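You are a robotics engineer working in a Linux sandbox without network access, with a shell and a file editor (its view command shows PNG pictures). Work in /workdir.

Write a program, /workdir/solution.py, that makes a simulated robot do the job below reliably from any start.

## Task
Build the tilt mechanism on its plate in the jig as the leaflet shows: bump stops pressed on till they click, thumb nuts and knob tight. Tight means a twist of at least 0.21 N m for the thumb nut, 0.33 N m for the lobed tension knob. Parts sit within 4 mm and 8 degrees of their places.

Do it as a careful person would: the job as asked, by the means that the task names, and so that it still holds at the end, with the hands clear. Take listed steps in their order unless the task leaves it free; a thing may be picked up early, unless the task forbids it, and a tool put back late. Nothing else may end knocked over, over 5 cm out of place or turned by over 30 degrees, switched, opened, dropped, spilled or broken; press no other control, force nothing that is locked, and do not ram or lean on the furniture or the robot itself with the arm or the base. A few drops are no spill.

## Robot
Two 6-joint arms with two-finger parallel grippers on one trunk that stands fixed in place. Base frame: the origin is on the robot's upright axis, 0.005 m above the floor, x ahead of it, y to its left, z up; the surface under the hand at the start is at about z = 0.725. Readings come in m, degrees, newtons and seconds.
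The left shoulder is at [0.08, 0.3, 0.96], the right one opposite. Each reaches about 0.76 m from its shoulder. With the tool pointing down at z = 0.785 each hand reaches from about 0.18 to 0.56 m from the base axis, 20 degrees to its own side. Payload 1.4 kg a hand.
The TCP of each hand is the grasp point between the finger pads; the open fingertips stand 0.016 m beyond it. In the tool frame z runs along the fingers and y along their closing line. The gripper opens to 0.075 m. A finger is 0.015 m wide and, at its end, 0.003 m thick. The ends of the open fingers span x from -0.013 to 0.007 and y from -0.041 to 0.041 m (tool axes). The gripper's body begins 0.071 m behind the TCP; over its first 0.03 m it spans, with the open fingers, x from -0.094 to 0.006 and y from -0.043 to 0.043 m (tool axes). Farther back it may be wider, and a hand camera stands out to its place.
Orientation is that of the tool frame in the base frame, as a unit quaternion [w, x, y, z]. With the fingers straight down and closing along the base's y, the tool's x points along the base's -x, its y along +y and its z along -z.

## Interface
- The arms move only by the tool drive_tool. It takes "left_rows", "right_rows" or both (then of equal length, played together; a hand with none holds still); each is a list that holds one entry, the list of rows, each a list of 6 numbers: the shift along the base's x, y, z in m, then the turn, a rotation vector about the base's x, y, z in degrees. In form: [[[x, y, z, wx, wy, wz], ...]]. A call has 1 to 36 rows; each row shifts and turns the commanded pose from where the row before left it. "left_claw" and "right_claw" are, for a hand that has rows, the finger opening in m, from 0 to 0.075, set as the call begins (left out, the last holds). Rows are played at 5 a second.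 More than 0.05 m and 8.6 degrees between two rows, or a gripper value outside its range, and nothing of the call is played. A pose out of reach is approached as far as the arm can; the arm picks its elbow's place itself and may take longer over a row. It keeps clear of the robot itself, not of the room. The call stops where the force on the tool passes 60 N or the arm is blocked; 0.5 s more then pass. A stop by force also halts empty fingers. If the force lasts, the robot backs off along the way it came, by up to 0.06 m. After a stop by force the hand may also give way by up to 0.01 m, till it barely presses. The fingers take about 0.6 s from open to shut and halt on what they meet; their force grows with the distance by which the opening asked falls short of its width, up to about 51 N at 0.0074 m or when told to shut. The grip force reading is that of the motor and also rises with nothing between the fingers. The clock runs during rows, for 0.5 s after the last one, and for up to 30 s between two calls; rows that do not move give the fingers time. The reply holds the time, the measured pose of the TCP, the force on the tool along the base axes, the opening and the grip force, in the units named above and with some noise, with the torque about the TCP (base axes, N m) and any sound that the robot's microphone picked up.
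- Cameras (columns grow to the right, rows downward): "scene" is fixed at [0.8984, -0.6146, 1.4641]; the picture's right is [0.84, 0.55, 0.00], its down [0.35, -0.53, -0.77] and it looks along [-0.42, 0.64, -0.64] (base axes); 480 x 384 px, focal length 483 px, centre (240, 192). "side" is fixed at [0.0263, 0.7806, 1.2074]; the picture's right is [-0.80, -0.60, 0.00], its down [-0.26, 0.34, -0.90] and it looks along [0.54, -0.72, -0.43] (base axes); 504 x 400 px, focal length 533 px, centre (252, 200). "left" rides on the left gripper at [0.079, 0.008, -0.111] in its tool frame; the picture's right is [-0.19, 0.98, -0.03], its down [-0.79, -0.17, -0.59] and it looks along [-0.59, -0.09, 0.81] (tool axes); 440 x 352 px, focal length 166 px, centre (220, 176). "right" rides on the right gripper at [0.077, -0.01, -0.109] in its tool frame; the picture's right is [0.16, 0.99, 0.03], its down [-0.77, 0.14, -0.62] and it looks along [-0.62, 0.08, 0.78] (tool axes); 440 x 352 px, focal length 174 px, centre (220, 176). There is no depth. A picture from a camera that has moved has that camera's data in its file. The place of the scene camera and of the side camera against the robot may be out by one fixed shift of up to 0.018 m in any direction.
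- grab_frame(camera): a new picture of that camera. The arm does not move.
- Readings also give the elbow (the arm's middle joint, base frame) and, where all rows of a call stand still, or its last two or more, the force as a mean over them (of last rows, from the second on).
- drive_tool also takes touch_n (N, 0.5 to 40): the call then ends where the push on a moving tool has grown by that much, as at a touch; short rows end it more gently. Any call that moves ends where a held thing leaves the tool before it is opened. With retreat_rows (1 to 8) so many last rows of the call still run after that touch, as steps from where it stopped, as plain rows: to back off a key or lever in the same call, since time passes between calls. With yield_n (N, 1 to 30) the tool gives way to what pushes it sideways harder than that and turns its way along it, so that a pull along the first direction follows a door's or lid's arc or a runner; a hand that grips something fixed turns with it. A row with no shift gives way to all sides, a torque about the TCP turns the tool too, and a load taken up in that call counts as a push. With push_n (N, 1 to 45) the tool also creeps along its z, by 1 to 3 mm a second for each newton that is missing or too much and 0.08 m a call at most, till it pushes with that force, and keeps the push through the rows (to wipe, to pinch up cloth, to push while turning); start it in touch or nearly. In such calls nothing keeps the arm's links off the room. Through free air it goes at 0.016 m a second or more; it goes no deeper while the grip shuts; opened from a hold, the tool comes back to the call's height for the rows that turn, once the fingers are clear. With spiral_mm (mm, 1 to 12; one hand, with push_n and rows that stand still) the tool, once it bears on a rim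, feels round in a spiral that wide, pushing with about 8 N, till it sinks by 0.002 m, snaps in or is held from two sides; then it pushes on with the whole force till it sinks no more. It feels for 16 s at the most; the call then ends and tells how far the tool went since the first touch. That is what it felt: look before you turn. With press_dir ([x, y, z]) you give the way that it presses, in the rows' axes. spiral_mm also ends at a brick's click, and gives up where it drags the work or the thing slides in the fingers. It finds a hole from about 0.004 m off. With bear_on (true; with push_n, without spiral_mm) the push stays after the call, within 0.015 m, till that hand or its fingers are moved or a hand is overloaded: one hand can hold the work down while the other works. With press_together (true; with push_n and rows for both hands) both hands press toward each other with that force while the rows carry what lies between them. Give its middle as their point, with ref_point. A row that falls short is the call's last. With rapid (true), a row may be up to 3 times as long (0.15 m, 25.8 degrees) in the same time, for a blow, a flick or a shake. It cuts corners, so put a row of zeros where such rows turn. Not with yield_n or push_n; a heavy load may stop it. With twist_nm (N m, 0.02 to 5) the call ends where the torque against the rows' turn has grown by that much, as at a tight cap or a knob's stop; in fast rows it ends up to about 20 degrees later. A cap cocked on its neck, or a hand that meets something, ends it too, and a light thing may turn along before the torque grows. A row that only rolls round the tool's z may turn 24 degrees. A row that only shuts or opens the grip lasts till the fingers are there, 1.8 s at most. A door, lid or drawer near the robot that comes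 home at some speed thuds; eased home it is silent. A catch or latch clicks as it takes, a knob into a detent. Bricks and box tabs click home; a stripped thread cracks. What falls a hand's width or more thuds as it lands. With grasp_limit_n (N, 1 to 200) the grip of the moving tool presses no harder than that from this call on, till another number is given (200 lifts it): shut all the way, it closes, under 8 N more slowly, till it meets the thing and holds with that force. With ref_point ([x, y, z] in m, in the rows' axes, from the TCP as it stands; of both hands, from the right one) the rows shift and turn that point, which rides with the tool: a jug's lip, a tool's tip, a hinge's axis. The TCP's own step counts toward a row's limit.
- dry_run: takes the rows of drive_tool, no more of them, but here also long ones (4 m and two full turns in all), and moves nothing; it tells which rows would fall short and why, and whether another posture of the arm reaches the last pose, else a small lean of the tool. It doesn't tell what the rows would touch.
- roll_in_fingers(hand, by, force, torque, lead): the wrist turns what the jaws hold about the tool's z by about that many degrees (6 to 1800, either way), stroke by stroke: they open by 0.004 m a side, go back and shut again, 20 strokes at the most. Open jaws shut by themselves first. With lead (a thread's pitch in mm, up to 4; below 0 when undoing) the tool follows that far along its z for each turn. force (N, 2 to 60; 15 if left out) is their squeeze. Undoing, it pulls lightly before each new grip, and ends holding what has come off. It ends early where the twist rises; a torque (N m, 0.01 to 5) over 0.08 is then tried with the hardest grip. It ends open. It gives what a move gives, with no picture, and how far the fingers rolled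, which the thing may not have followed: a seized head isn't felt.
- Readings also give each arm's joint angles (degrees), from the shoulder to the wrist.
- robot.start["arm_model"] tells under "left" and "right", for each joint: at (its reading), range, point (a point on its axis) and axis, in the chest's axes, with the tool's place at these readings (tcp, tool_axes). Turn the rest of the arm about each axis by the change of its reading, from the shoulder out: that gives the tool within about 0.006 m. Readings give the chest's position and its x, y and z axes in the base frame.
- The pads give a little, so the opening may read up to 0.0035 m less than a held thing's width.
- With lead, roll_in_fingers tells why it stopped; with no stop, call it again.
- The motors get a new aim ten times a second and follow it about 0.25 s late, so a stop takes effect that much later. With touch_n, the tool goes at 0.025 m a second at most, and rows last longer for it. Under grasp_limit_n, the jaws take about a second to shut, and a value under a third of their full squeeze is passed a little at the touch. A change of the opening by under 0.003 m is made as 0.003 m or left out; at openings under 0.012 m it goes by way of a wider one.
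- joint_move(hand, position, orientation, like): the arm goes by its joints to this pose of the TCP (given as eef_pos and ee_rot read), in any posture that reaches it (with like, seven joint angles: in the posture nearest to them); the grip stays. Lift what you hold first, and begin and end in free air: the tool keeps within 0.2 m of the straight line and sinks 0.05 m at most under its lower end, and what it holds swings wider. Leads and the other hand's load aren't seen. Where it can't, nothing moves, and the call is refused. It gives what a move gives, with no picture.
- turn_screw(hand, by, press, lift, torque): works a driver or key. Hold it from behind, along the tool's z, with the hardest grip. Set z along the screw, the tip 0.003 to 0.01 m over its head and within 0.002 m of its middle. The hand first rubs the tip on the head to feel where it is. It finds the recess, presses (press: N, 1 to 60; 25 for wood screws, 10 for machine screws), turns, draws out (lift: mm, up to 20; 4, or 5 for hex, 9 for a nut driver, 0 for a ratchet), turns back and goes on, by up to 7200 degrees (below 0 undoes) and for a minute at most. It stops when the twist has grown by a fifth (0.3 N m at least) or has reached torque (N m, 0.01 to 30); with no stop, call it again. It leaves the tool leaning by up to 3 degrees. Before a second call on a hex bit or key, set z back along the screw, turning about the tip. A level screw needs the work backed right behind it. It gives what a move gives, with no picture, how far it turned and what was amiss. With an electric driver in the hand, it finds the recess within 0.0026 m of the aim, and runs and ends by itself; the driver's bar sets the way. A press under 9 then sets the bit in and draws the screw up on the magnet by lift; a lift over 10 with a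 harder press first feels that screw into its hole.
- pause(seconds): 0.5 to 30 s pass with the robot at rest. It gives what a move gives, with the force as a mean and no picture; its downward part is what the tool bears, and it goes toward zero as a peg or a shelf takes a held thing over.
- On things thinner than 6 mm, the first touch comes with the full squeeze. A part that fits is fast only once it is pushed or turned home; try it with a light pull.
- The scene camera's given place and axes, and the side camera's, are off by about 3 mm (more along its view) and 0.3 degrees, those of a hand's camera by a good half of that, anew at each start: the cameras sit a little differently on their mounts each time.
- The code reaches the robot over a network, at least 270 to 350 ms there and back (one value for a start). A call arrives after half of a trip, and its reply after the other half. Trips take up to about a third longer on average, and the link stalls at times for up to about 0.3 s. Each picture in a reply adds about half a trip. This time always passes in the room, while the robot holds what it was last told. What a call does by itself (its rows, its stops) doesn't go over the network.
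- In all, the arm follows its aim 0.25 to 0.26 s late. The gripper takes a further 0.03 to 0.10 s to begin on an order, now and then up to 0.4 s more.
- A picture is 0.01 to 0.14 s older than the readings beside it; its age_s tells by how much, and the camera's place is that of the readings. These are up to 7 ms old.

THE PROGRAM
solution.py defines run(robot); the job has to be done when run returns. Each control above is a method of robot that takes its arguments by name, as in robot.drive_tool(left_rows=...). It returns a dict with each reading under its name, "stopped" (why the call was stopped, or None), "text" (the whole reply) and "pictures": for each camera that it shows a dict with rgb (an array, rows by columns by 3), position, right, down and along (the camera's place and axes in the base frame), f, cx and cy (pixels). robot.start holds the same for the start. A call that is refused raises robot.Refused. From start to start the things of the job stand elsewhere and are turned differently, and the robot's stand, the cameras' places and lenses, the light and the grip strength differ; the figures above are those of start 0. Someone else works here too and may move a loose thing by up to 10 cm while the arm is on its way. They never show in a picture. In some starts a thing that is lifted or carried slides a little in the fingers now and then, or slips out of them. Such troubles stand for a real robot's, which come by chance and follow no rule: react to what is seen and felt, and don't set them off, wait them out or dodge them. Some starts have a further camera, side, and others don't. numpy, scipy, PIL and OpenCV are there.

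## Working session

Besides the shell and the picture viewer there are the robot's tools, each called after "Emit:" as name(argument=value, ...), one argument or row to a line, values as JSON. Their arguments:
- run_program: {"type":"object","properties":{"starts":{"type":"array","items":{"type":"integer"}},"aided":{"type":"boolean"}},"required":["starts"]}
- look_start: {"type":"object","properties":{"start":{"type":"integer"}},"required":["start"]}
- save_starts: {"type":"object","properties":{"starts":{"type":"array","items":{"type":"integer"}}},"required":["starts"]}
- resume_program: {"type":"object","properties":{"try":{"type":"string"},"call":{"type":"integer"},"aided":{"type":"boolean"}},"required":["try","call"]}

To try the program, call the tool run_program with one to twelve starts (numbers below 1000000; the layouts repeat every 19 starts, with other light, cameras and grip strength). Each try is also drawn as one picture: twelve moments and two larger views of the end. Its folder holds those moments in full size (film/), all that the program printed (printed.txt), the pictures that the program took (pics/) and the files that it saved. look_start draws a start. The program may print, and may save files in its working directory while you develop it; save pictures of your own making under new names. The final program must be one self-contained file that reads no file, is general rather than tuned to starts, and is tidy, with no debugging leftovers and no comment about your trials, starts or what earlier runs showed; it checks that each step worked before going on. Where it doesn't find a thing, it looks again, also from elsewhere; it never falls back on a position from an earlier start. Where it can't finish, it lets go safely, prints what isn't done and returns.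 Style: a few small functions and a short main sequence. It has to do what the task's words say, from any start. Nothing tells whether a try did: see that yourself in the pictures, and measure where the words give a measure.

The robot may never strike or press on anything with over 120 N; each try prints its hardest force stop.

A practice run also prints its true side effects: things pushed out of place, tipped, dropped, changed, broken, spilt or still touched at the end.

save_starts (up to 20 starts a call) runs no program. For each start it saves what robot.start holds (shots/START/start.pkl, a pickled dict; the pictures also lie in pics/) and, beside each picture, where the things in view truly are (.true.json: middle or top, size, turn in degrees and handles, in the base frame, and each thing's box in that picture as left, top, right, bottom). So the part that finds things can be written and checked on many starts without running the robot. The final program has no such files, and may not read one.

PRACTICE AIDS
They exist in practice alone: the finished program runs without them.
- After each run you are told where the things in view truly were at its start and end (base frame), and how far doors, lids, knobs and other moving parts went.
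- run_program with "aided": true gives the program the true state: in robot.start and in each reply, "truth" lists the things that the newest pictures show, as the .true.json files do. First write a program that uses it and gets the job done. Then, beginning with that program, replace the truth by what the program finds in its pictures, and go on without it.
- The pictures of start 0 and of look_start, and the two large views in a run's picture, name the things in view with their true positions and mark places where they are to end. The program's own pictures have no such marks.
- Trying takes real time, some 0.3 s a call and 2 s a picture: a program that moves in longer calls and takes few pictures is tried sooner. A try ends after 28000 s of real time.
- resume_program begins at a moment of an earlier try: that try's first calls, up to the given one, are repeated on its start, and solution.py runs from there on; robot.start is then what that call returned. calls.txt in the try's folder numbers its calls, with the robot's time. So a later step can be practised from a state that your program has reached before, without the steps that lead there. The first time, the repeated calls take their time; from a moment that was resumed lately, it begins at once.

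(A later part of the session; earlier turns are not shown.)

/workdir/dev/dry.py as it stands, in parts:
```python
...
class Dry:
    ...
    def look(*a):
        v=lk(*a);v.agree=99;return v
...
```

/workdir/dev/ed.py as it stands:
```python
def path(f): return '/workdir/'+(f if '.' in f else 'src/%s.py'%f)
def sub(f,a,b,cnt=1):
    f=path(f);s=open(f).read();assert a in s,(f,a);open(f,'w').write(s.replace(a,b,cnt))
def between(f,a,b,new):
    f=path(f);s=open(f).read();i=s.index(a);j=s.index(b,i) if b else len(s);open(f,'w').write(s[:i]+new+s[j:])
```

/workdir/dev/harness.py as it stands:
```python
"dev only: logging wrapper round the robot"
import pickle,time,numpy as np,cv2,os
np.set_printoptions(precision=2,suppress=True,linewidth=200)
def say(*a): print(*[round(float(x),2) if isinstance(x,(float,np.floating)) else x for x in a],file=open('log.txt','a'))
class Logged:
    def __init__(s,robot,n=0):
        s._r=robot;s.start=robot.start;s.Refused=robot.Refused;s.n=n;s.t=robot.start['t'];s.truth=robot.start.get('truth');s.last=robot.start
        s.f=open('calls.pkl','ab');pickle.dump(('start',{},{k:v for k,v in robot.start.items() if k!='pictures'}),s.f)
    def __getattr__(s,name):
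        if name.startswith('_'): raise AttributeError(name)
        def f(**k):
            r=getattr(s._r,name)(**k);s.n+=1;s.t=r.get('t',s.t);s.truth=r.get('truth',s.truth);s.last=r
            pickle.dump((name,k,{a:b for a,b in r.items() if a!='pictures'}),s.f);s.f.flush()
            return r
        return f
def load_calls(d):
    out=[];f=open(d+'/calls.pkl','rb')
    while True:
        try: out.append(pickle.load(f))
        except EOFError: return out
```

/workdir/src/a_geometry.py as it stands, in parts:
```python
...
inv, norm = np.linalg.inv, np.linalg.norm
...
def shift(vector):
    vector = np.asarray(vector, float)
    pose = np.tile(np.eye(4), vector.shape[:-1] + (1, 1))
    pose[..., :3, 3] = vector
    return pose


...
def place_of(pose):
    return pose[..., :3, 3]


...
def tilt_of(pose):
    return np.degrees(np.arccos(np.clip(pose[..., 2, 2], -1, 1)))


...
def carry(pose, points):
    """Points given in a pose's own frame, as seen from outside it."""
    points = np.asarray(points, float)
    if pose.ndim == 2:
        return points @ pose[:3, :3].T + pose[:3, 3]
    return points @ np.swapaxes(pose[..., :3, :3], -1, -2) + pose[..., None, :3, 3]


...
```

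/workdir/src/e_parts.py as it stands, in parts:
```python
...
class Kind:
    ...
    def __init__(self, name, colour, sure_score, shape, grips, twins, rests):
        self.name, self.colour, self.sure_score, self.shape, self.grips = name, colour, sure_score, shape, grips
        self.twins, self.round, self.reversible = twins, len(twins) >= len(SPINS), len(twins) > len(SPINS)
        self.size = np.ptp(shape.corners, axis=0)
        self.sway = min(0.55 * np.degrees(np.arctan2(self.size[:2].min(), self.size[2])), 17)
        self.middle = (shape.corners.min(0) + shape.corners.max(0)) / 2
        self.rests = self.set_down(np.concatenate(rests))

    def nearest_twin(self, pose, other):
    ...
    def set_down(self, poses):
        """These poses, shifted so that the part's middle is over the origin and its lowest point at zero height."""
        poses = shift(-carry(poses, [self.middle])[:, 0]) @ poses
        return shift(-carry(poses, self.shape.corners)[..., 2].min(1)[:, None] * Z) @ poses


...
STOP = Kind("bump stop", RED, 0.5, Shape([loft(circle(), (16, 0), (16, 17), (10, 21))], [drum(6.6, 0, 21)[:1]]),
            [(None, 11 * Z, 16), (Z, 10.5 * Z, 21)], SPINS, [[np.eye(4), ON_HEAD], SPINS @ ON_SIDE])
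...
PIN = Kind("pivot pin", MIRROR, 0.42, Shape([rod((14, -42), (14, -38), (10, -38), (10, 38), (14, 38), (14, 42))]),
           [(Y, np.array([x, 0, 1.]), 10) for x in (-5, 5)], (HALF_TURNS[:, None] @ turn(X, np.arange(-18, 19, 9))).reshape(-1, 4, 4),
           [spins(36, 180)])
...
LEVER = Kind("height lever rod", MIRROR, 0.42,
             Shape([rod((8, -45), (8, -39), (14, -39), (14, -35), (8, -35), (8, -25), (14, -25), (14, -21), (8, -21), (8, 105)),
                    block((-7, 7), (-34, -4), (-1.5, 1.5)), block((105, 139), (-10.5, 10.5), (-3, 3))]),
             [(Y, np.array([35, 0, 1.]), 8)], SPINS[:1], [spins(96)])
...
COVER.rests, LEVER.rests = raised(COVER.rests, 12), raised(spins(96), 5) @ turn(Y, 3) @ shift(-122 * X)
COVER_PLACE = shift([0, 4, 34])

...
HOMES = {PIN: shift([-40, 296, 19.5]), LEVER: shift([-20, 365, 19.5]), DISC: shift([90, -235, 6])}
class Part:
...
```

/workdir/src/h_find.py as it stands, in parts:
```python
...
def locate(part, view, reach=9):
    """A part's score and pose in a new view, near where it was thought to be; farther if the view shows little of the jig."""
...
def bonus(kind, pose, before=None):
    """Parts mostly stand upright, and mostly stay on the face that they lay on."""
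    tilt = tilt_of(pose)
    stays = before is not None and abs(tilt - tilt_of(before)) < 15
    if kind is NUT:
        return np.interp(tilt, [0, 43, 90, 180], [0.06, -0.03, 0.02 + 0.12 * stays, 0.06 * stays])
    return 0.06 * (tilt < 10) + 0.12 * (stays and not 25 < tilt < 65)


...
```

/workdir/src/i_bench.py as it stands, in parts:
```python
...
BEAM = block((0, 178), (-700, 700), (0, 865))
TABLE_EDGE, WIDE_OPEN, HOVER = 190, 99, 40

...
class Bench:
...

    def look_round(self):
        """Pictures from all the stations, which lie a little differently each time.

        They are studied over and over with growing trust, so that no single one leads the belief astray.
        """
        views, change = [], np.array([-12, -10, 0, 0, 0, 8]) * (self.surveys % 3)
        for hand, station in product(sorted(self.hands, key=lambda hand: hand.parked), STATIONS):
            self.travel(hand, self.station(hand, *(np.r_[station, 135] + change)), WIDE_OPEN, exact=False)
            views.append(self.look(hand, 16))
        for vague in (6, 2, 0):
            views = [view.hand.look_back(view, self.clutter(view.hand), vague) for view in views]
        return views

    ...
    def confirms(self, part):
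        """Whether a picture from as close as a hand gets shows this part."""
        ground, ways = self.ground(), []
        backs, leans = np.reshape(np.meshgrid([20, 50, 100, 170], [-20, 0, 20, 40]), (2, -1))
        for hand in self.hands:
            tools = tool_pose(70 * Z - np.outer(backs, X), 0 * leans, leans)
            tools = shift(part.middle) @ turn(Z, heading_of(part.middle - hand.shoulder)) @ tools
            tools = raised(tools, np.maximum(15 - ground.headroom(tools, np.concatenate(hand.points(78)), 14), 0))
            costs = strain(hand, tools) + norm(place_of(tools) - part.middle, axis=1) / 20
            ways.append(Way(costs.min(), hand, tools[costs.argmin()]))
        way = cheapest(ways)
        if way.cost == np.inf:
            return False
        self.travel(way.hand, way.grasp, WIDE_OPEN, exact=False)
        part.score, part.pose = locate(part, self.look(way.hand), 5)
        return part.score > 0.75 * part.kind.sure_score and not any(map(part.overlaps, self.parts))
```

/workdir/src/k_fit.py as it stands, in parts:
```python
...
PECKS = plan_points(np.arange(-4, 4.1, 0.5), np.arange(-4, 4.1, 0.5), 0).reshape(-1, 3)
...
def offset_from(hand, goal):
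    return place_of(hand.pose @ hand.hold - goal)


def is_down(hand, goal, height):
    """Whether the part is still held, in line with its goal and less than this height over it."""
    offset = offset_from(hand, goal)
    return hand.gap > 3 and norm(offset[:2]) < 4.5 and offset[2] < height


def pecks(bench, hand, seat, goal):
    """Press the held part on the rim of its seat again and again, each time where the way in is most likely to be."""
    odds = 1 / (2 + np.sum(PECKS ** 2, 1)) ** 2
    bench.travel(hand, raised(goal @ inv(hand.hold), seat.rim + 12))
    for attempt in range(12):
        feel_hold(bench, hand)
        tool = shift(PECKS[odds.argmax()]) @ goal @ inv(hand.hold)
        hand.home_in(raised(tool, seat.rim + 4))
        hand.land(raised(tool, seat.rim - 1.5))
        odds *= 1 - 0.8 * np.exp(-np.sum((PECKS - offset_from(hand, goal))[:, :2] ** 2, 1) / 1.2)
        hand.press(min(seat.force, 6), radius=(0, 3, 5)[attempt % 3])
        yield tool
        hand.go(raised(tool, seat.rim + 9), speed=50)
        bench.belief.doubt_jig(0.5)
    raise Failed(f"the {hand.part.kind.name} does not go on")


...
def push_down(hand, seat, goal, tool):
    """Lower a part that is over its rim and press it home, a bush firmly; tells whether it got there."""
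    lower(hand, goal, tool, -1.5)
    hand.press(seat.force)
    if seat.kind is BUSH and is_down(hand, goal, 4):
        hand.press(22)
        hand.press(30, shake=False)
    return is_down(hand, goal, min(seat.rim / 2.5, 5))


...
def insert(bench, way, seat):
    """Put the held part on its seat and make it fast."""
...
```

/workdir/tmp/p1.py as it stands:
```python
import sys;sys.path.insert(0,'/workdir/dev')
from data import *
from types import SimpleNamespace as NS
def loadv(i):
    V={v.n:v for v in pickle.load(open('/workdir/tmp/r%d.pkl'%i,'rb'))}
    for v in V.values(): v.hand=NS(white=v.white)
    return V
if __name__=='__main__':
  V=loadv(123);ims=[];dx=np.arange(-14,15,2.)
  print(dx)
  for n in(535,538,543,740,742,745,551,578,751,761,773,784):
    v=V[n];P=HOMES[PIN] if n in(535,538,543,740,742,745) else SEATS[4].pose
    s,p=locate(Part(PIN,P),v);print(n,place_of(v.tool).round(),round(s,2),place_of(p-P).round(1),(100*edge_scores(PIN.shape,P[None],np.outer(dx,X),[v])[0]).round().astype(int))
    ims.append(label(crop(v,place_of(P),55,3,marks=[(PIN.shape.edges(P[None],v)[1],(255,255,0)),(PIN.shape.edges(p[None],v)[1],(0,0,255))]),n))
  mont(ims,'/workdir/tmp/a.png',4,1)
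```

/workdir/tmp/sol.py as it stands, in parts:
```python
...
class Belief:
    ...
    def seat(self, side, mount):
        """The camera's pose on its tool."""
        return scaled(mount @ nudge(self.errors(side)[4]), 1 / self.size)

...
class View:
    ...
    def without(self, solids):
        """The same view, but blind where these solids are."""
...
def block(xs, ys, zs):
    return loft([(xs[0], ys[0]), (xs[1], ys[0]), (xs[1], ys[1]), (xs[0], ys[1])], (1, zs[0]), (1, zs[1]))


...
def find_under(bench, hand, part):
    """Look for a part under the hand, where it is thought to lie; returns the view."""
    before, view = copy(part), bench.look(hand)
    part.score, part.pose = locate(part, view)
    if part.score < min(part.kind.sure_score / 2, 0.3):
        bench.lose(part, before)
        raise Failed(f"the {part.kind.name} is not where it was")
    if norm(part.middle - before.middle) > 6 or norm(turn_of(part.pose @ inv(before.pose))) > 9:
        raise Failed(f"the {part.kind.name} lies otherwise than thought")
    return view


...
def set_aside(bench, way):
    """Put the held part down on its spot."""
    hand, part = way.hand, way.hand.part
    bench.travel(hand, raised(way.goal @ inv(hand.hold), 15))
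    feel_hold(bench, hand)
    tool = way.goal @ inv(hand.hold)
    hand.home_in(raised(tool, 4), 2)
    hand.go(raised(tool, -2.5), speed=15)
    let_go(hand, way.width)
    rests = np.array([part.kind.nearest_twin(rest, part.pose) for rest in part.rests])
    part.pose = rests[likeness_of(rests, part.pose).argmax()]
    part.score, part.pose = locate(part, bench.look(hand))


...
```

View /workdir/tmp/end033.png

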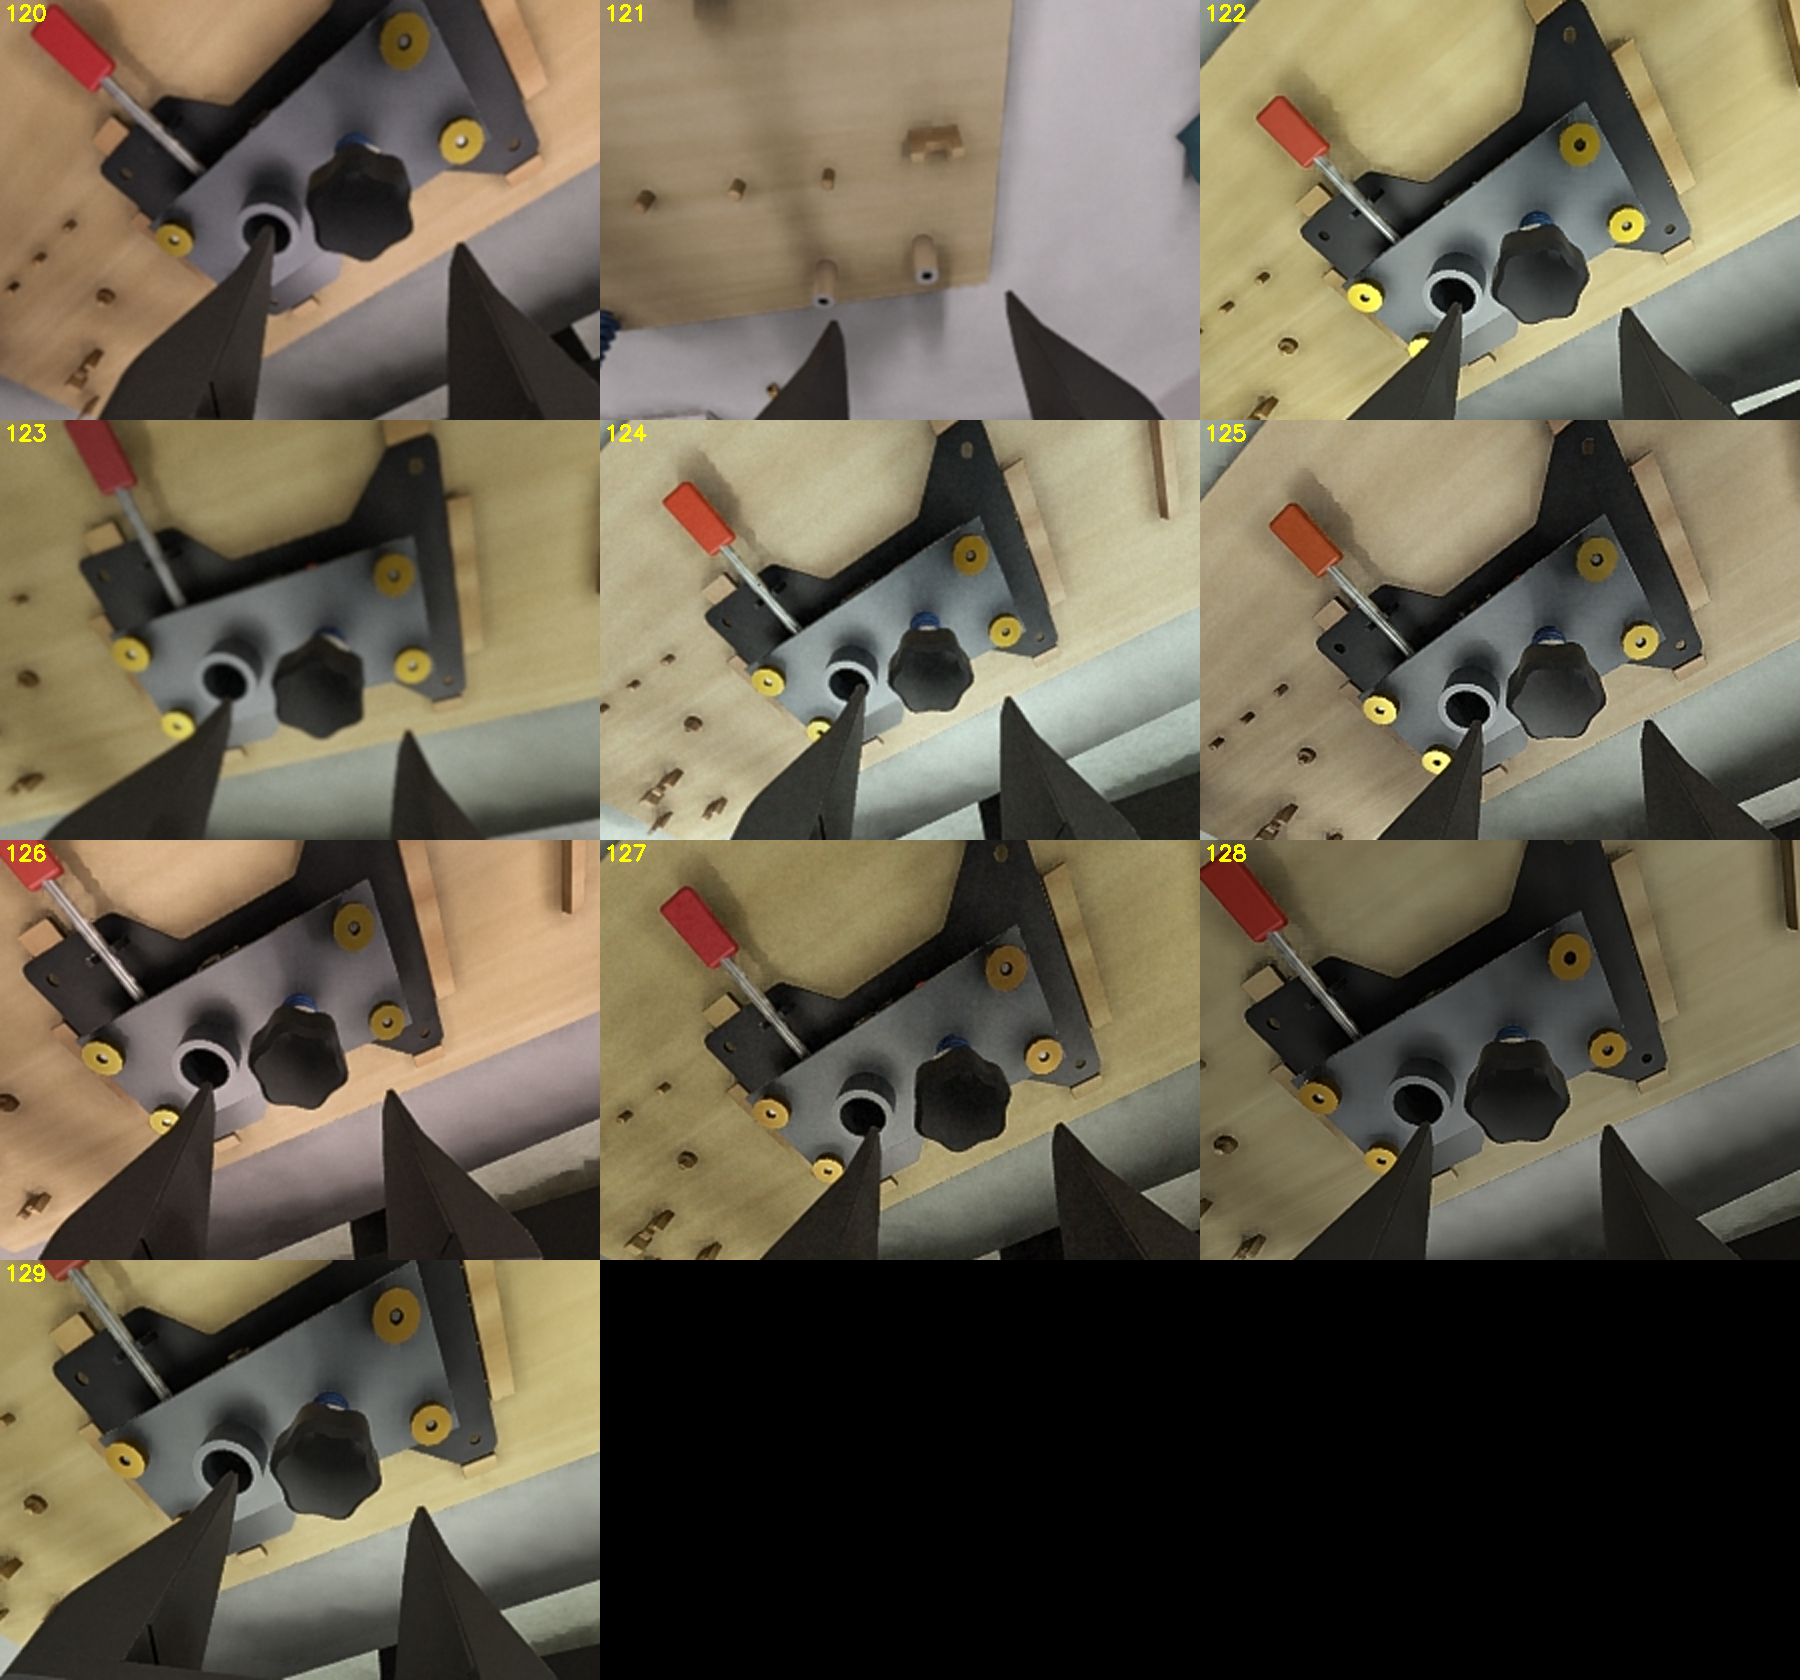

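View /workdir/tmp/a.png

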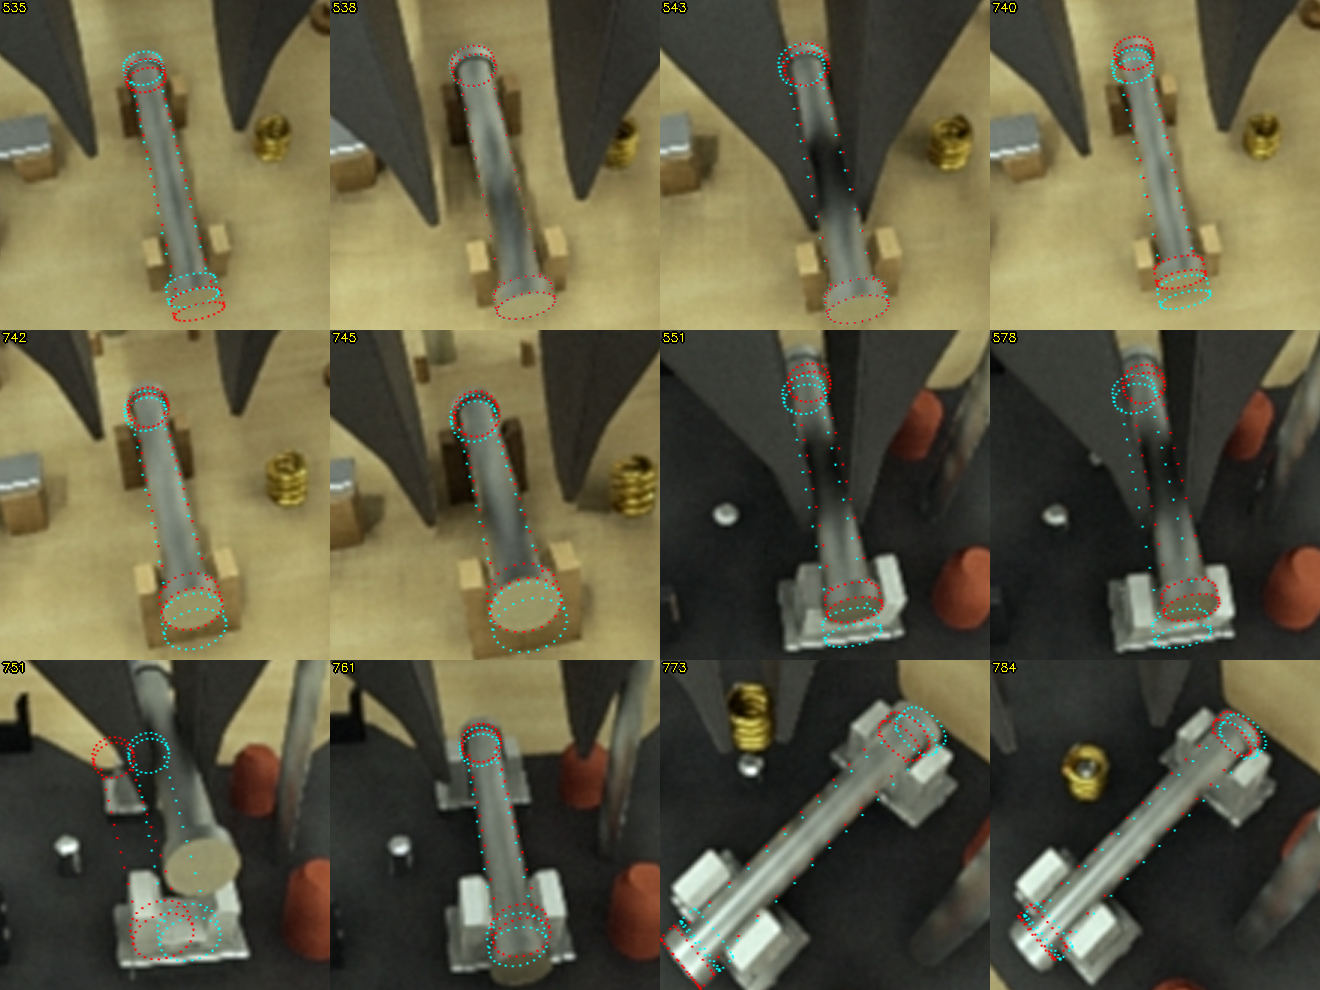

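```bash
cd /workdir && cat > tmp/e34.py <<'EOF'
import sys;sys.path.insert(0,'/workdir/dev')
from ed import *
sub('h_find','''    """Parts mostly stand upright, and mostly stay on the face that they lay on."""
    tilt = tilt_of(pose)
    stays = before is not None and abs(tilt - tilt_of(before)) < 15
''','''    """Parts mostly stand upright and stay on the face that they lay on; the pin mostly stays where it was."""
    tilt = tilt_of(pose)
    stays = before is not None and abs(tilt - tilt_of(before)) < 15
    if kind is PIN:
        return 0.12 * (stays and norm(place_of(pose - before)) < 2.5)
''')
sub('i_bench','''TABLE_EDGE, WIDE_OPEN''','''ROUND_PADDLE = block((100, 144), (-14, 14), (-5, 5))
TABLE_EDGE, WIDE_OPEN''')
sub('i_bench','''    def look_round(self):
''','''    def look_for(self, hand, part, reach=9):
        """Find a part anew in a hand's picture, never taking the lever's red paddle for a bump stop; returns the view."""
        paddles = [carry(other.pose, ROUND_PADDLE) for other in self.parts if other.kind is LEVER and part.kind is STOP]
        view = self.look(hand).without(paddles)
        part.score, part.pose = locate(part, view, reach)
        return view

    def look_round(self):
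''')
sub('i_bench','part.score, part.pose = locate(part, self.look(way.hand), 5)','self.look_for(way.hand, part, 5)')
sub('j_work','''    before, view = copy(part), bench.look(hand)
    part.score, part.pose = locate(part, view)
''','''    before, view = copy(part), bench.look_for(hand, part)
''')
sub('j_work','part.score, part.pose = locate(part, bench.look(hand))','bench.look_for(hand, part)')
sub('e_parts','''        self.rests = self.set_down(np.concatenate(rests))
''','''        self.rests, self.blur = self.set_down(np.concatenate(rests)), np.ones(3)
''')
sub('e_parts','''COVER_PLACE = ''','''# Seen end-on, the pin's place along its length may be out by the width of a collar.
PIN.blur[0] = 4
COVER_PLACE = ''')
sub('k_fit','''    return place_of(hand.pose @ hand.hold - goal)
''','''    """Where the held part is from its goal; directions in which its place is less sure count less."""
    return place_of(hand.pose @ hand.hold - goal) / hand.part.kind.blur
''')
sub('k_fit','shift(PECKS[odds.argmax()]) @','shift(PECKS[odds.argmax()] * seat.kind.blur) @')
sub('k_fit','return is_down(hand, goal, min(seat.rim / 2.5, 5))','return is_down(hand, goal, 3 if seat.kind is PIN else min(seat.rim / 2.5, 5))')
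EOF
python3 tmp/e34.py && grep -n "offset_from" src/*.py dev/inst.py dev/main_017.py | cut -c1-150 && cat > tmp/p3.py <<'EOF'
import sys;sys.path.insert(0,'/workdir/tmp')
from p1 import *
from k_fit import *
odds = 1 / (2 + np.sum(PECKS ** 2, 1)) ** 2
for a in range(12):
    p=PECKS[odds.argmax()];print(p*PIN.blur,end=' ');odds *= 1 - 0.8 * np.exp(-np.sum((PECKS - p)[:, :2] ** 2, 1) / 1.2)
print()
V=loadv(121);print(sorted(V))
v=V[273];print([k for k in v.__dict__])
for n in(273,275,277):
    v=V[n];print(n,place_of(v.tool).round())
    best=[0,0]
    for x in np.arange(70,150,10.):
      for y in np.arange(345,400,10.):
        for i,w in enumerate((v,v.without([carry(HOMES[LEVER],ROUND_PADDLE)]))):
            w=copy(w);w.__dict__.pop('grain',0)
            s,p=locate(Part(STOP,shift([x,y,0])),w,5);best[i]=max(best[i],s)
    print(best)
EOF
time python3 tmp/p3.py; python3 tmp/p1.py | head -8; cat dev/main_032.py dev/main_017.py
```

```text
src/k_fit.py:9:def offset_from(hand, goal):
src/k_fit.py:16:    offset = offset_from(hand, goal)
src/k_fit.py:29:        odds *= 1 - 0.8 * np.exp(-np.sum((PECKS - offset_from(hand, goal))[:, :2] ** 2, 1) / 1.2)
src/k_fit.py:40:        stage = max(offset_from(hand, goal)[2] - 20, height)
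src/k_fit.py:42:        if offset_from(hand, goal)[2] > stage + 6.5:
src/k_fit.py:43:            hand.go(raised(tool, offset_from(hand, goal)[2] - 1), speed=50)
src/k_fit.py:116:        arc = tools @ inv(tools[0]) @ raised(tool, offset_from(hand, goal)[2] - 1)
src/k_fit.py:120:        low = offset_from(hand, goal)[2]
src/k_fit.py:122:        if offset_from(hand, goal)[2] < min(low + 4, seat.rim + 0.5):
[0. 0. 0.] [-2.  -0.5  0. ] [0. 1. 0.] [ 4.  -0.5  0. ] [-4.   0.5  0. ] [4.  0.5 0. ] [ 0.  -1.5  0. ] [-6. -1.  0.] [-2.  2.  0.] [6.  1.5 0. ] [ 6.  -1.5  0. ] [-8.   0.5  0. ] 
[3, 6, 9, 11, 14, 16, 19, 21, 24, 26, 29, 31, 33, 38, 40, 43, 45, 48, 50, 53, 55, 58, 60, 63, 65, 67, 71, 74, 78, 82, 91, 95, 99, 104, 108, 116, 118, 122, 126, 130, 138, 140, 144, 147, 151, 158, 162, 165, 171, 174, 183, 185, 189, 194, 198, 205, 209, 211, 214, 216, 218, 220, 222, 224, 226, 229, 231, 233, 235, 237, 239, 241, 245, 247, 249, 251, 253, 255, 257, 260, 262, 264, 266, 268, 270, 273, 275, 277, 280, 283, 287, 294, 296, 298, 300, 303, 305, 307, 309, 311, 313, 315, 317, 319, 321, 324, 327, 329, 331, 333, 335, 337, 339, 341, 344, 346, 348, 350, 352, 356, 358, 360, 362, 364, 366, 369, 373, 375, 378, 381, 383]
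['pixels', 'focal', 'centre', 'pose', 'free', 'agree', 'miss', 'hand', 'reply', 'picture', 'n', 'side', 'tool', 'gap', 'jig', 'err', 'white']
273 [ 98. 363.  80.]
[np.float64(0.4305305172834076), np.float64(0.3469068521775031)]
275 [121. 367.  59.]
[np.float64(0.45559452260882727), np.float64(0.28332358067914537)]
277 [123. 365.  60.]
[np.float64(0.4489133910874828), np.float64(0.26842794591528263)]
[-14. -12. -10.  -8.  -6.  -4.  -2.   0.   2.   4.   6.   8.  10.  12.  14.]
535 [-46. 296.  67.] 0.43 [ 0.1 -0.2  0. ] [12 18 20 23 26 38 25 43 24 30 18 18 16 14 13]
538 [-49. 295.  35.] 0.47 [ 0.1 -0.1 -0.1] [13 18 22 25 22 45 25 47 21 29 27 15 19 15 11]
543 [-49. 296.  28.] 0.37 [ 0.  -0.8 -0.1] [  6   5  12  13  15  35  24  34  10  22   6  -3 -10  -9  -9]
740 [-44. 297.  66.] 0.4 [ 1.8 -0.9 -0.1] [ 6 12 10 12 18 22 23 27 35 20 31 19 18 14 14]
742 [-39. 293.  60.] 0.38 [ 1.3 -0.8  0. ] [ 7  9 13 11 13 20 20 30 35 39 38 23 20 13 16]
745 [-35. 294.  27.] 0.43 [-0.6 -0.6  1. ] [ 6  9 15 10 17 19 20 37 31 45 38 23 18 14  8]
551 [-9.  8. 42.] 0.39 [ 5.9 -2.1  0.4] [ 2  1 -3 12  4 19 14 20 25 11 26 15  2 16 -7]
import sys;sys.path.insert(0,'/workdir/dev')
from exp import *
import exp
def push_down2(hand,seat,goal,tool):
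    lower(hand,goal,tool,-1.5);hand.press(seat.force)
    if seat.kind is BUSH and is_down(hand,goal,4):
        hand.press(22);hand.press(30,shake=False)
    return is_down(hand,goal,min(seat.rim/2.5,5))
patch('push_down',push_down2)
def run(robot):
    B=begin(robot);limit(3000)
    try:
        B.survey();checkpoint(B,'survey')
        draw_jig_near(B)
        for seat in SEATS[2:5]: exp.fit(B,seat)
        B.clear_hands()
    except BaseException: say(traceback.format_exc())
import sys;sys.path.insert(0,'/workdir/dev')
from exp import *
def run(robot):
    B=begin(robot);limit(9500)
    try:
        try:
            B.survey();checkpoint(B,'survey')
            draw_jig_near(B)
            B.survey();checkpoint(B,'pulled')
            for seat in SEATS: fit(B,seat)
        except Failed: say(traceback.format_exc())
        return_jig(B);B.clear_hands()
    except BaseException: say(traceback.format_exc())
real	0m18.861s
user	0m16.918s
sys	0m1.623s
```

```bash
cd /workdir && python3 - <<'EOF'
import sys;sys.path.insert(0,'/workdir/dev')
from ed import *
sub('h_find','return 0.12 * (stays and norm(place_of(pose - before)) < 2.5)','return 0.09 * (stays and norm(place_of(pose - before)) < 2)')
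EOF
cat dev/exp.py dev/inst.py dev/sm dev/lg; nproc
```

```text
"dev only: tracing, checkpoints"
import os;os.environ['OMP_NUM_THREADS']=os.environ['OPENBLAS_NUM_THREADS']='1'
import sys,glob,time,copyreg,functools,traceback,resource;sys.path[:0]=['/workdir/src','/workdir/dev']
import importlib
MODS=[importlib.import_module(os.path.basename(f)[:-3]) for f in sorted(glob.glob('/workdir/src/*.py'))]
globals().update({k:v for k,v in vars(MODS[-1]).items() if not k.startswith('__')})
from harness import *
cv2.setNumThreads(1)
BYNAME={k.name:k for k in vars(MODS[-1]).values() if isinstance(k,Kind)}
def kind_named(n): return BYNAME[n]
copyreg.pickle(Kind,lambda k:(kind_named,(k.name,)))
G=dict(robot=None,bench=None,depth=0,stack=[])
def short(x):
    if isinstance(x,Part): return '%s%s t%.0f h%.0f s%.2f'%(x.kind.name.split()[-1],x.middle.round(1),tilt_of(x.pose),heading_of(x.pose[:3,2 if 20<tilt_of(x.pose)<160 else 0]),x.score)
    if isinstance(x,Way): return 'Way(none)' if not x.hand else 'Way(%s c%.1f w%.0f at%s lean%.0f hd%.0f%s)'%(x.hand.side,x.cost,x.width or 0,place_of(x.grasp).round(),lean_of(x.grasp)*-np.sign(x.grasp[2,0]+1e-9),heading_of(x.grasp[:3,1])-90,'' if x.goal is None else ' ->%s t%.0f'%(place_of(x.goal).round(),tilt_of(x.goal)))
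    if isinstance(x,Seat): return 'Seat(%s %s)'%(x.kind.name,place_of(x.pose))
    if isinstance(x,Kind): return x.name
    if isinstance(x,Hand): return x.side
    if isinstance(x,np.ndarray): return '%s t%.1f'%(place_of(x).round(1),tilt_of(x)) if x.shape==(4,4) else str(x.round(2)) if x.size<8 else ''
    if isinstance(x,(float,np.floating)): return '%.2f'%x
    if isinstance(x,(tuple,list)): return '('+' '.join(map(short,x))+')' if len(x)<5 else ''
    return '' if isinstance(x,(Bench,View,Ground,Search)) else str(x)
def log(*a): say('%4d %5.0f '%(G['robot'].n,G['robot'].t)+' '*G['depth']+' '.join(map(short,a)))
def wrap(f,name,entry=True):
    @functools.wraps(f)
    def g(*a,**k):
        if entry: log('>',name,*a)
        G['depth']+=1;G['stack'].append(name)
        try: r=f(*a,**k)
        except Failed as e: log('! FAILED',name,e);raise
        finally: G['depth']-=1;G['stack'].pop()
        if r is not None and not isinstance(r,View): log('<',name,r)
        return r
    return g
def patch(name,g):
    for m in MODS:
        if name in vars(m): setattr(m,name,g)
    globals()[name]=g
for n,f in list(vars(MODS[-1]).items()):
    if callable(f) and getattr(f,'__module__','')[:2] in('j_','k_','l_') and not isinstance(f,type) and type(f).__name__=='function' and n not in('centred','in_lane','offset_from','run','pecks','is_down','arc_path','neighbours','feel_hold','find_under','press_till_click'): patch(n,wrap(f,n))
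for n in('plan','locate','feel_hold','find_under'): patch(n,wrap(globals()[n],n,False))
Bench.confirms=wrap(Bench.confirms,'confirms')
_feel=feel_hold
def feel_hold(B,h,*a,**k):
    b=h.hold;_feel(B,h,*a,**k);log('hold moved',step_between(b,h.hold).round(1))
patch('feel_hold',feel_hold)
_fit=fit
def fit(B,seat):
    _fit(B,seat);s,p=settle(seat.kind,seat.pose,[G['view']],LEANING);log('FITTED',seat,'seen',s,step_between(seat.pose,p).round(1))
    checkpoint(B,'s%d'%[x is seat for x in SEATS].index(True))
patch('fit',fit)
_look=Hand.study
def look(h,picture,clutter,vague):
    n=picture.setdefault('n',h.robot.n);v=G['view']=_look(h,picture,clutter,vague);B=G['bench']
    if vague: return v
    pickle.dump(dict(n=n,side=h.side,pose=v.pose,tool=h.pose,gap=h.gap,agree=v.agree,jig=h.belief.mean[:5].copy(),tag='/'.join(G['stack']),miss=v.miss,t=h.robot.t,
                     truth=h.robot.last.get('truth'),pic=dict(f=v.focal,cx=v.centre[0]+.5,cy=v.centre[1]+.5,rgb=cv2.imencode('.png',v.pixels)[1]),part=h.part and h.part.kind.name,hold=h.hold,parts=[(p.kind.name,p.pose,p.fitted) for p in B.parts] if B else []),open('views.pkl','ab'))
    if 'survey' not in G['stack']: log('look',v.agree,v.miss)
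    return v
Hand.study=look
_follow=Hand.follow
def follow(h,path,lead=0,gap=None,**k):
    goal=h.belief.tool(h.side,path[-1]);who=sys._getframe(1)
    name=who.f_code.co_name+('%g/%g'%(who.f_locals['force'],who.f_locals['radius']) if who.f_code.co_name=='press' else '')
    try: return _follow(h,path,lead,gap,**k)
    finally:
        if 'survey' not in G['stack'] or h.reply['stopped']:
            log(h.side[0],name,'%dr'%len(path),place_of(h.pose).round(1),'err',step_between(goal,h.pose).round(1),'F',h.read('force').round(),'gap %.1f'%h.gap,*(['D',h.droop.round(1)] if name=='glide' else []),
                *(['Tz %.2f'%h.read('ft_torque')[2]] if {'tighten','start_thread'}&set(G['stack']) else []),
                *(['part',h.pose@h.hold] if h.part else []),k or '',(h.reply['stopped'] or '')[:150],*[l for l in h.reply['text'].split('\n') if not l.startswith(('left','right','stops so','t:','chest','truth','stopped'))])
Hand.follow=follow
_survey=wrap(Bench.survey,'survey')
def survey(B,*a):
    _survey(B,*a);log('jig',B.belief.mean[:5])
    for p in B.parts:
        if not p.fitted: log('  found',p)
Bench.survey=survey
def which(): return int(os.getcwd().split('start')[-1])
def checkpoint(B,tag,**more):
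    r=G['robot']
    for h in B.hands: h.robot=B.robot=None;h.outlines={}
    pickle.dump((B,r.n,more),open('ck_%s.pkl'%tag,'wb'))
    for h in B.hands: h.robot=B.robot=r
    log('== checkpoint',tag,'cpu %.0f rss %d'%(time.process_time(),resource.getrusage(resource.RUSAGE_SELF).ru_maxrss/1000))
def begin(robot,ck=None):
    n=0
    if ck: B,n,more=pickle.load(open('/workdir/runs/'+ck+'.pkl','rb'))
    G['robot']=r=Logged(robot,n)
    if ck:
        for h in B.hands: h.robot=B.robot=r
    else: B=Bench(r)
    G['bench']=B
    return B
class TimeUp(BaseException): pass
def limit(seconds):
    t0=os.path.getmtime('calls.pkl');f=Hand.follow
    def stop(*a,**k):
        if os.path.getmtime('calls.pkl')-t0>seconds: raise TimeUp()
        return take_(*a,**k)
    take_=Hand.take;Hand.take=stop
"instances of parts in run 010 with their nearest views, cached small"
from data import *
def overlay(v,shape,pose,mid,half=28,K=5):
    _,pts,_,_=shape.edges(pose[None],v)
    return crop(v,mid,half,K,marks=[(pts,(0,255,0))])
def small(v,p,half):
    "a copy of the view cut down round a point"
    c=v.project(p).round().astype(int);x0,y0=np.maximum(c-half,0);w=View.__new__(View)
    w.__dict__.update({k:x for k,x in v.__dict__.items() if k not in('truth','grain')})
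    w.rgb=np.uint8(v.rgb[y0:c[1]+half,x0:c[0]+half]);w.free=v.free[y0:c[1]+half,x0:c[0]+half].copy();w.free[:2]=w.free[-2:]=0;w.free[:,:2]=w.free[:,-2:]=0;w.centre=v.centre-[x0,y0];return w
def start_pose(k,t,views):
    if k in(PIN,LEVER,DISC): return HOMES[k]
    poses=shift(t['mid'])@shift(-carry(k.rests,[k.middle])[:,0])@k.rests
    sc=edge_scores(k.shape,poses,np.array([[x,y,0.] for x in(-3,-1.5,0,1.5) for y in(-1.5,0,1.5)]),views).max(1)
    return poses[sc.argmax()]
def load():
    I=pickle.load(open('/workdir/tmp/inst.pkl','rb'))
    for d in I:
        d['kind']=BYNAME[d['name']]
        for v in d['views']: v.rgb=np.float32(v.rgb)
    return I
if __name__=='__main__':
    out=[]
    for i in STARTS:
        V=balance(load_views(f'runs/010_start{i}',lambda d:d['tag'] not in('pull','survey2')));T=true_parts([v for v in V if v.tag=='survey']);G=Ground()
        if not any(t['name']=='tension knob' for t in T):
            S=Search(V,G,(100,250),(-400,300));s,p=max(S.guesses(KNOB,G),key=lambda g:g[0]);T.append(dict(name='tension knob',mid=carry(p,KNOB.middle),tilt=0));print(i,'knob',s,T[-1])
        for t in T:
            k=BYNAME.get(t['name'])
            if k is None: continue
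            vs=[small(v,t['mid'],150 if k in(COVER,LEVER) else 80 if k is PIN else 50) for v in best_views(V,t['mid']+(14*Z if k is COVER else 0),G,6)]
            if not vs: continue
            for v in vs: v.rgb=np.float32(v.rgb)
            p=start_pose(k,t,vs)
            for v in vs: v.rgb=np.uint8(v.rgb);v.__dict__.pop('grain',0)
            out.append(dict(start=i,name=k.name,t=t,views=vs,pose=p))
    pickle.dump(out,open('/workdir/tmp/inst.pkl','wb'))
#!/usr/bin/env python3
"summary of runs: sm 013 [starts]"
import sys,glob,re
for d in sorted(glob.glob(f'/workdir/runs/{sys.argv[1]}_*'),key=lambda d:int(re.findall(r'start(\d+)',d)[0])):
    if sys.argv[2:] and re.findall(r'start(\d+)',d)[0] not in sys.argv[2:]: continue
    o=[];last=None;L=open(d+'/log.txt').read().strip().split('\n')
    for l in L:
        w=l.split()
        if 'checkpoint' in l and w[0].isdigit(): o.append(f'{w[4]}@{w[0]}');cpu=' '.join(w[5:])
        elif 'FAILED' in l and (w[0],w[5:])!=last: o.append(f'[{w[0]} '+' '.join(w[6:])+']');last=w[0],w[5:]
        elif '> survey' in l: o.append('S')
        elif '> set_aside' in l: o.append('a')
        elif 'Way(none)' in l and o[-1:]!=['NONE']: o.append('NONE')
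        elif 'left the tool' in l: o.append(f'SLIP@{w[0]}')
        elif 'thud' in l or 'crack' in l: o.append(f'{w[-1].upper()}@{w[0]}')
    print(d.split('/')[-1],' '.join(o),'|',cpu,'|',L[-1][:100],'\n')
#!/bin/bash
# lg run from to : compact log
awk -v a=$2 -v b=$3 '$1>=a && $1<=b' /workdir/runs/$1/log.txt | grep -v -E "> feel_hold|in_lane|checkp${4:+|$4}" | sed -E 's/ +/ /g; s/\[ /[/g; s/-0\. /0 /g; s/([0-9])\. /\1 /g; s/\.\]/]/g; s/ \]/]/g' | cut -c1-${W:-190}
2
```

```bash
cd /workdir && diff -r old/src_033 src -x __pycache__; cmp solution.py old/solution_033.py; ls runs | tail -3; cat dev/main_029.py | head -30
```

```text
diff -r -x __pycache__ old/src_033/e_parts.py src/e_parts.py
50c50
<         self.rests = self.set_down(np.concatenate(rests))
---
>         self.rests, self.blur = self.set_down(np.concatenate(rests)), np.ones(3)
101a102,103
> # Seen end-on, the pin's place along its length may be out by the width of a collar.
> PIN.blur[0] = 4
diff -r -x __pycache__ old/src_033/h_find.py src/h_find.py
139c139
<     """Parts mostly stand upright, and mostly stay on the face that they lay on."""
---
>     """Parts mostly stand upright and stay on the face that they lay on; the pin mostly stays where it was."""
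141a142,143
>     if kind is PIN:
>         return 0.09 * (stays and norm(place_of(pose - before)) < 2)
diff -r -x __pycache__ old/src_033/i_bench.py src/i_bench.py
10a11
> ROUND_PADDLE = block((100, 144), (-14, 14), (-5, 5))
83a85,91
>     def look_for(self, hand, part, reach=9):
>         """Find a part anew in a hand's picture, never taking the lever's red paddle for a bump stop; returns the view."""
>         paddles = [carry(other.pose, ROUND_PADDLE) for other in self.parts if other.kind is LEVER and part.kind is STOP]
>         view = self.look(hand).without(paddles)
>         part.score, part.pose = locate(part, view, reach)
>         return view
> 
162c170
<         part.score, part.pose = locate(part, self.look(way.hand), 5)
---
>         self.look_for(way.hand, part, 5)
diff -r -x __pycache__ old/src_033/j_work.py src/j_work.py
28,29c28
<     before, view = copy(part), bench.look(hand)
<     part.score, part.pose = locate(part, view)
---
>     before, view = copy(part), bench.look_for(hand, part)
93c92
<     part.score, part.pose = locate(part, bench.look(hand))
---
>     bench.look_for(hand, part)
diff -r -x __pycache__ old/src_033/k_fit.py src/k_fit.py
10c10,11
<     return place_of(hand.pose @ hand.hold - goal)
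---
>     """Where the held part is from its goal; directions in which its place is less sure count less."""
>     return place_of(hand.pose @ hand.hold - goal) / hand.part.kind.blur
25c26
<         tool = shift(PECKS[odds.argmax()]) @ goal @ inv(hand.hold)
---
>         tool = shift(PECKS[odds.argmax()] * seat.kind.blur) @ goal @ inv(hand.hold)
55c56
<     return is_down(hand, goal, min(seat.rim / 2.5, 5))
---
>     return is_down(hand, goal, 3 if seat.kind is PIN else min(seat.rim / 2.5, 5))
033_start127
033_start128
033_start129
import sys;sys.path.insert(0,'/workdir/dev')
from exp import *
def run(robot):
    pics={c:robot.grab_frame(camera=c)['pictures'][c] for c in('scene','left','right')}
    robot.start.update(robot.pause(seconds=0.5));robot.start['pictures']=pics
    B=begin(robot);limit(3000)
    for seat in SEATS[:15]:
        p=Part(seat.kind,seat.pose);p.fitted=True;B.parts.append(p)
    try:
        for h in B.hands: h.move(raised(h.pose,40))
        B.survey();checkpoint(B,'survey')
        for seat in SEATS[15:16]: fit(B,seat)
        B.clear_hands()
    except BaseException: say(traceback.format_exc())
```

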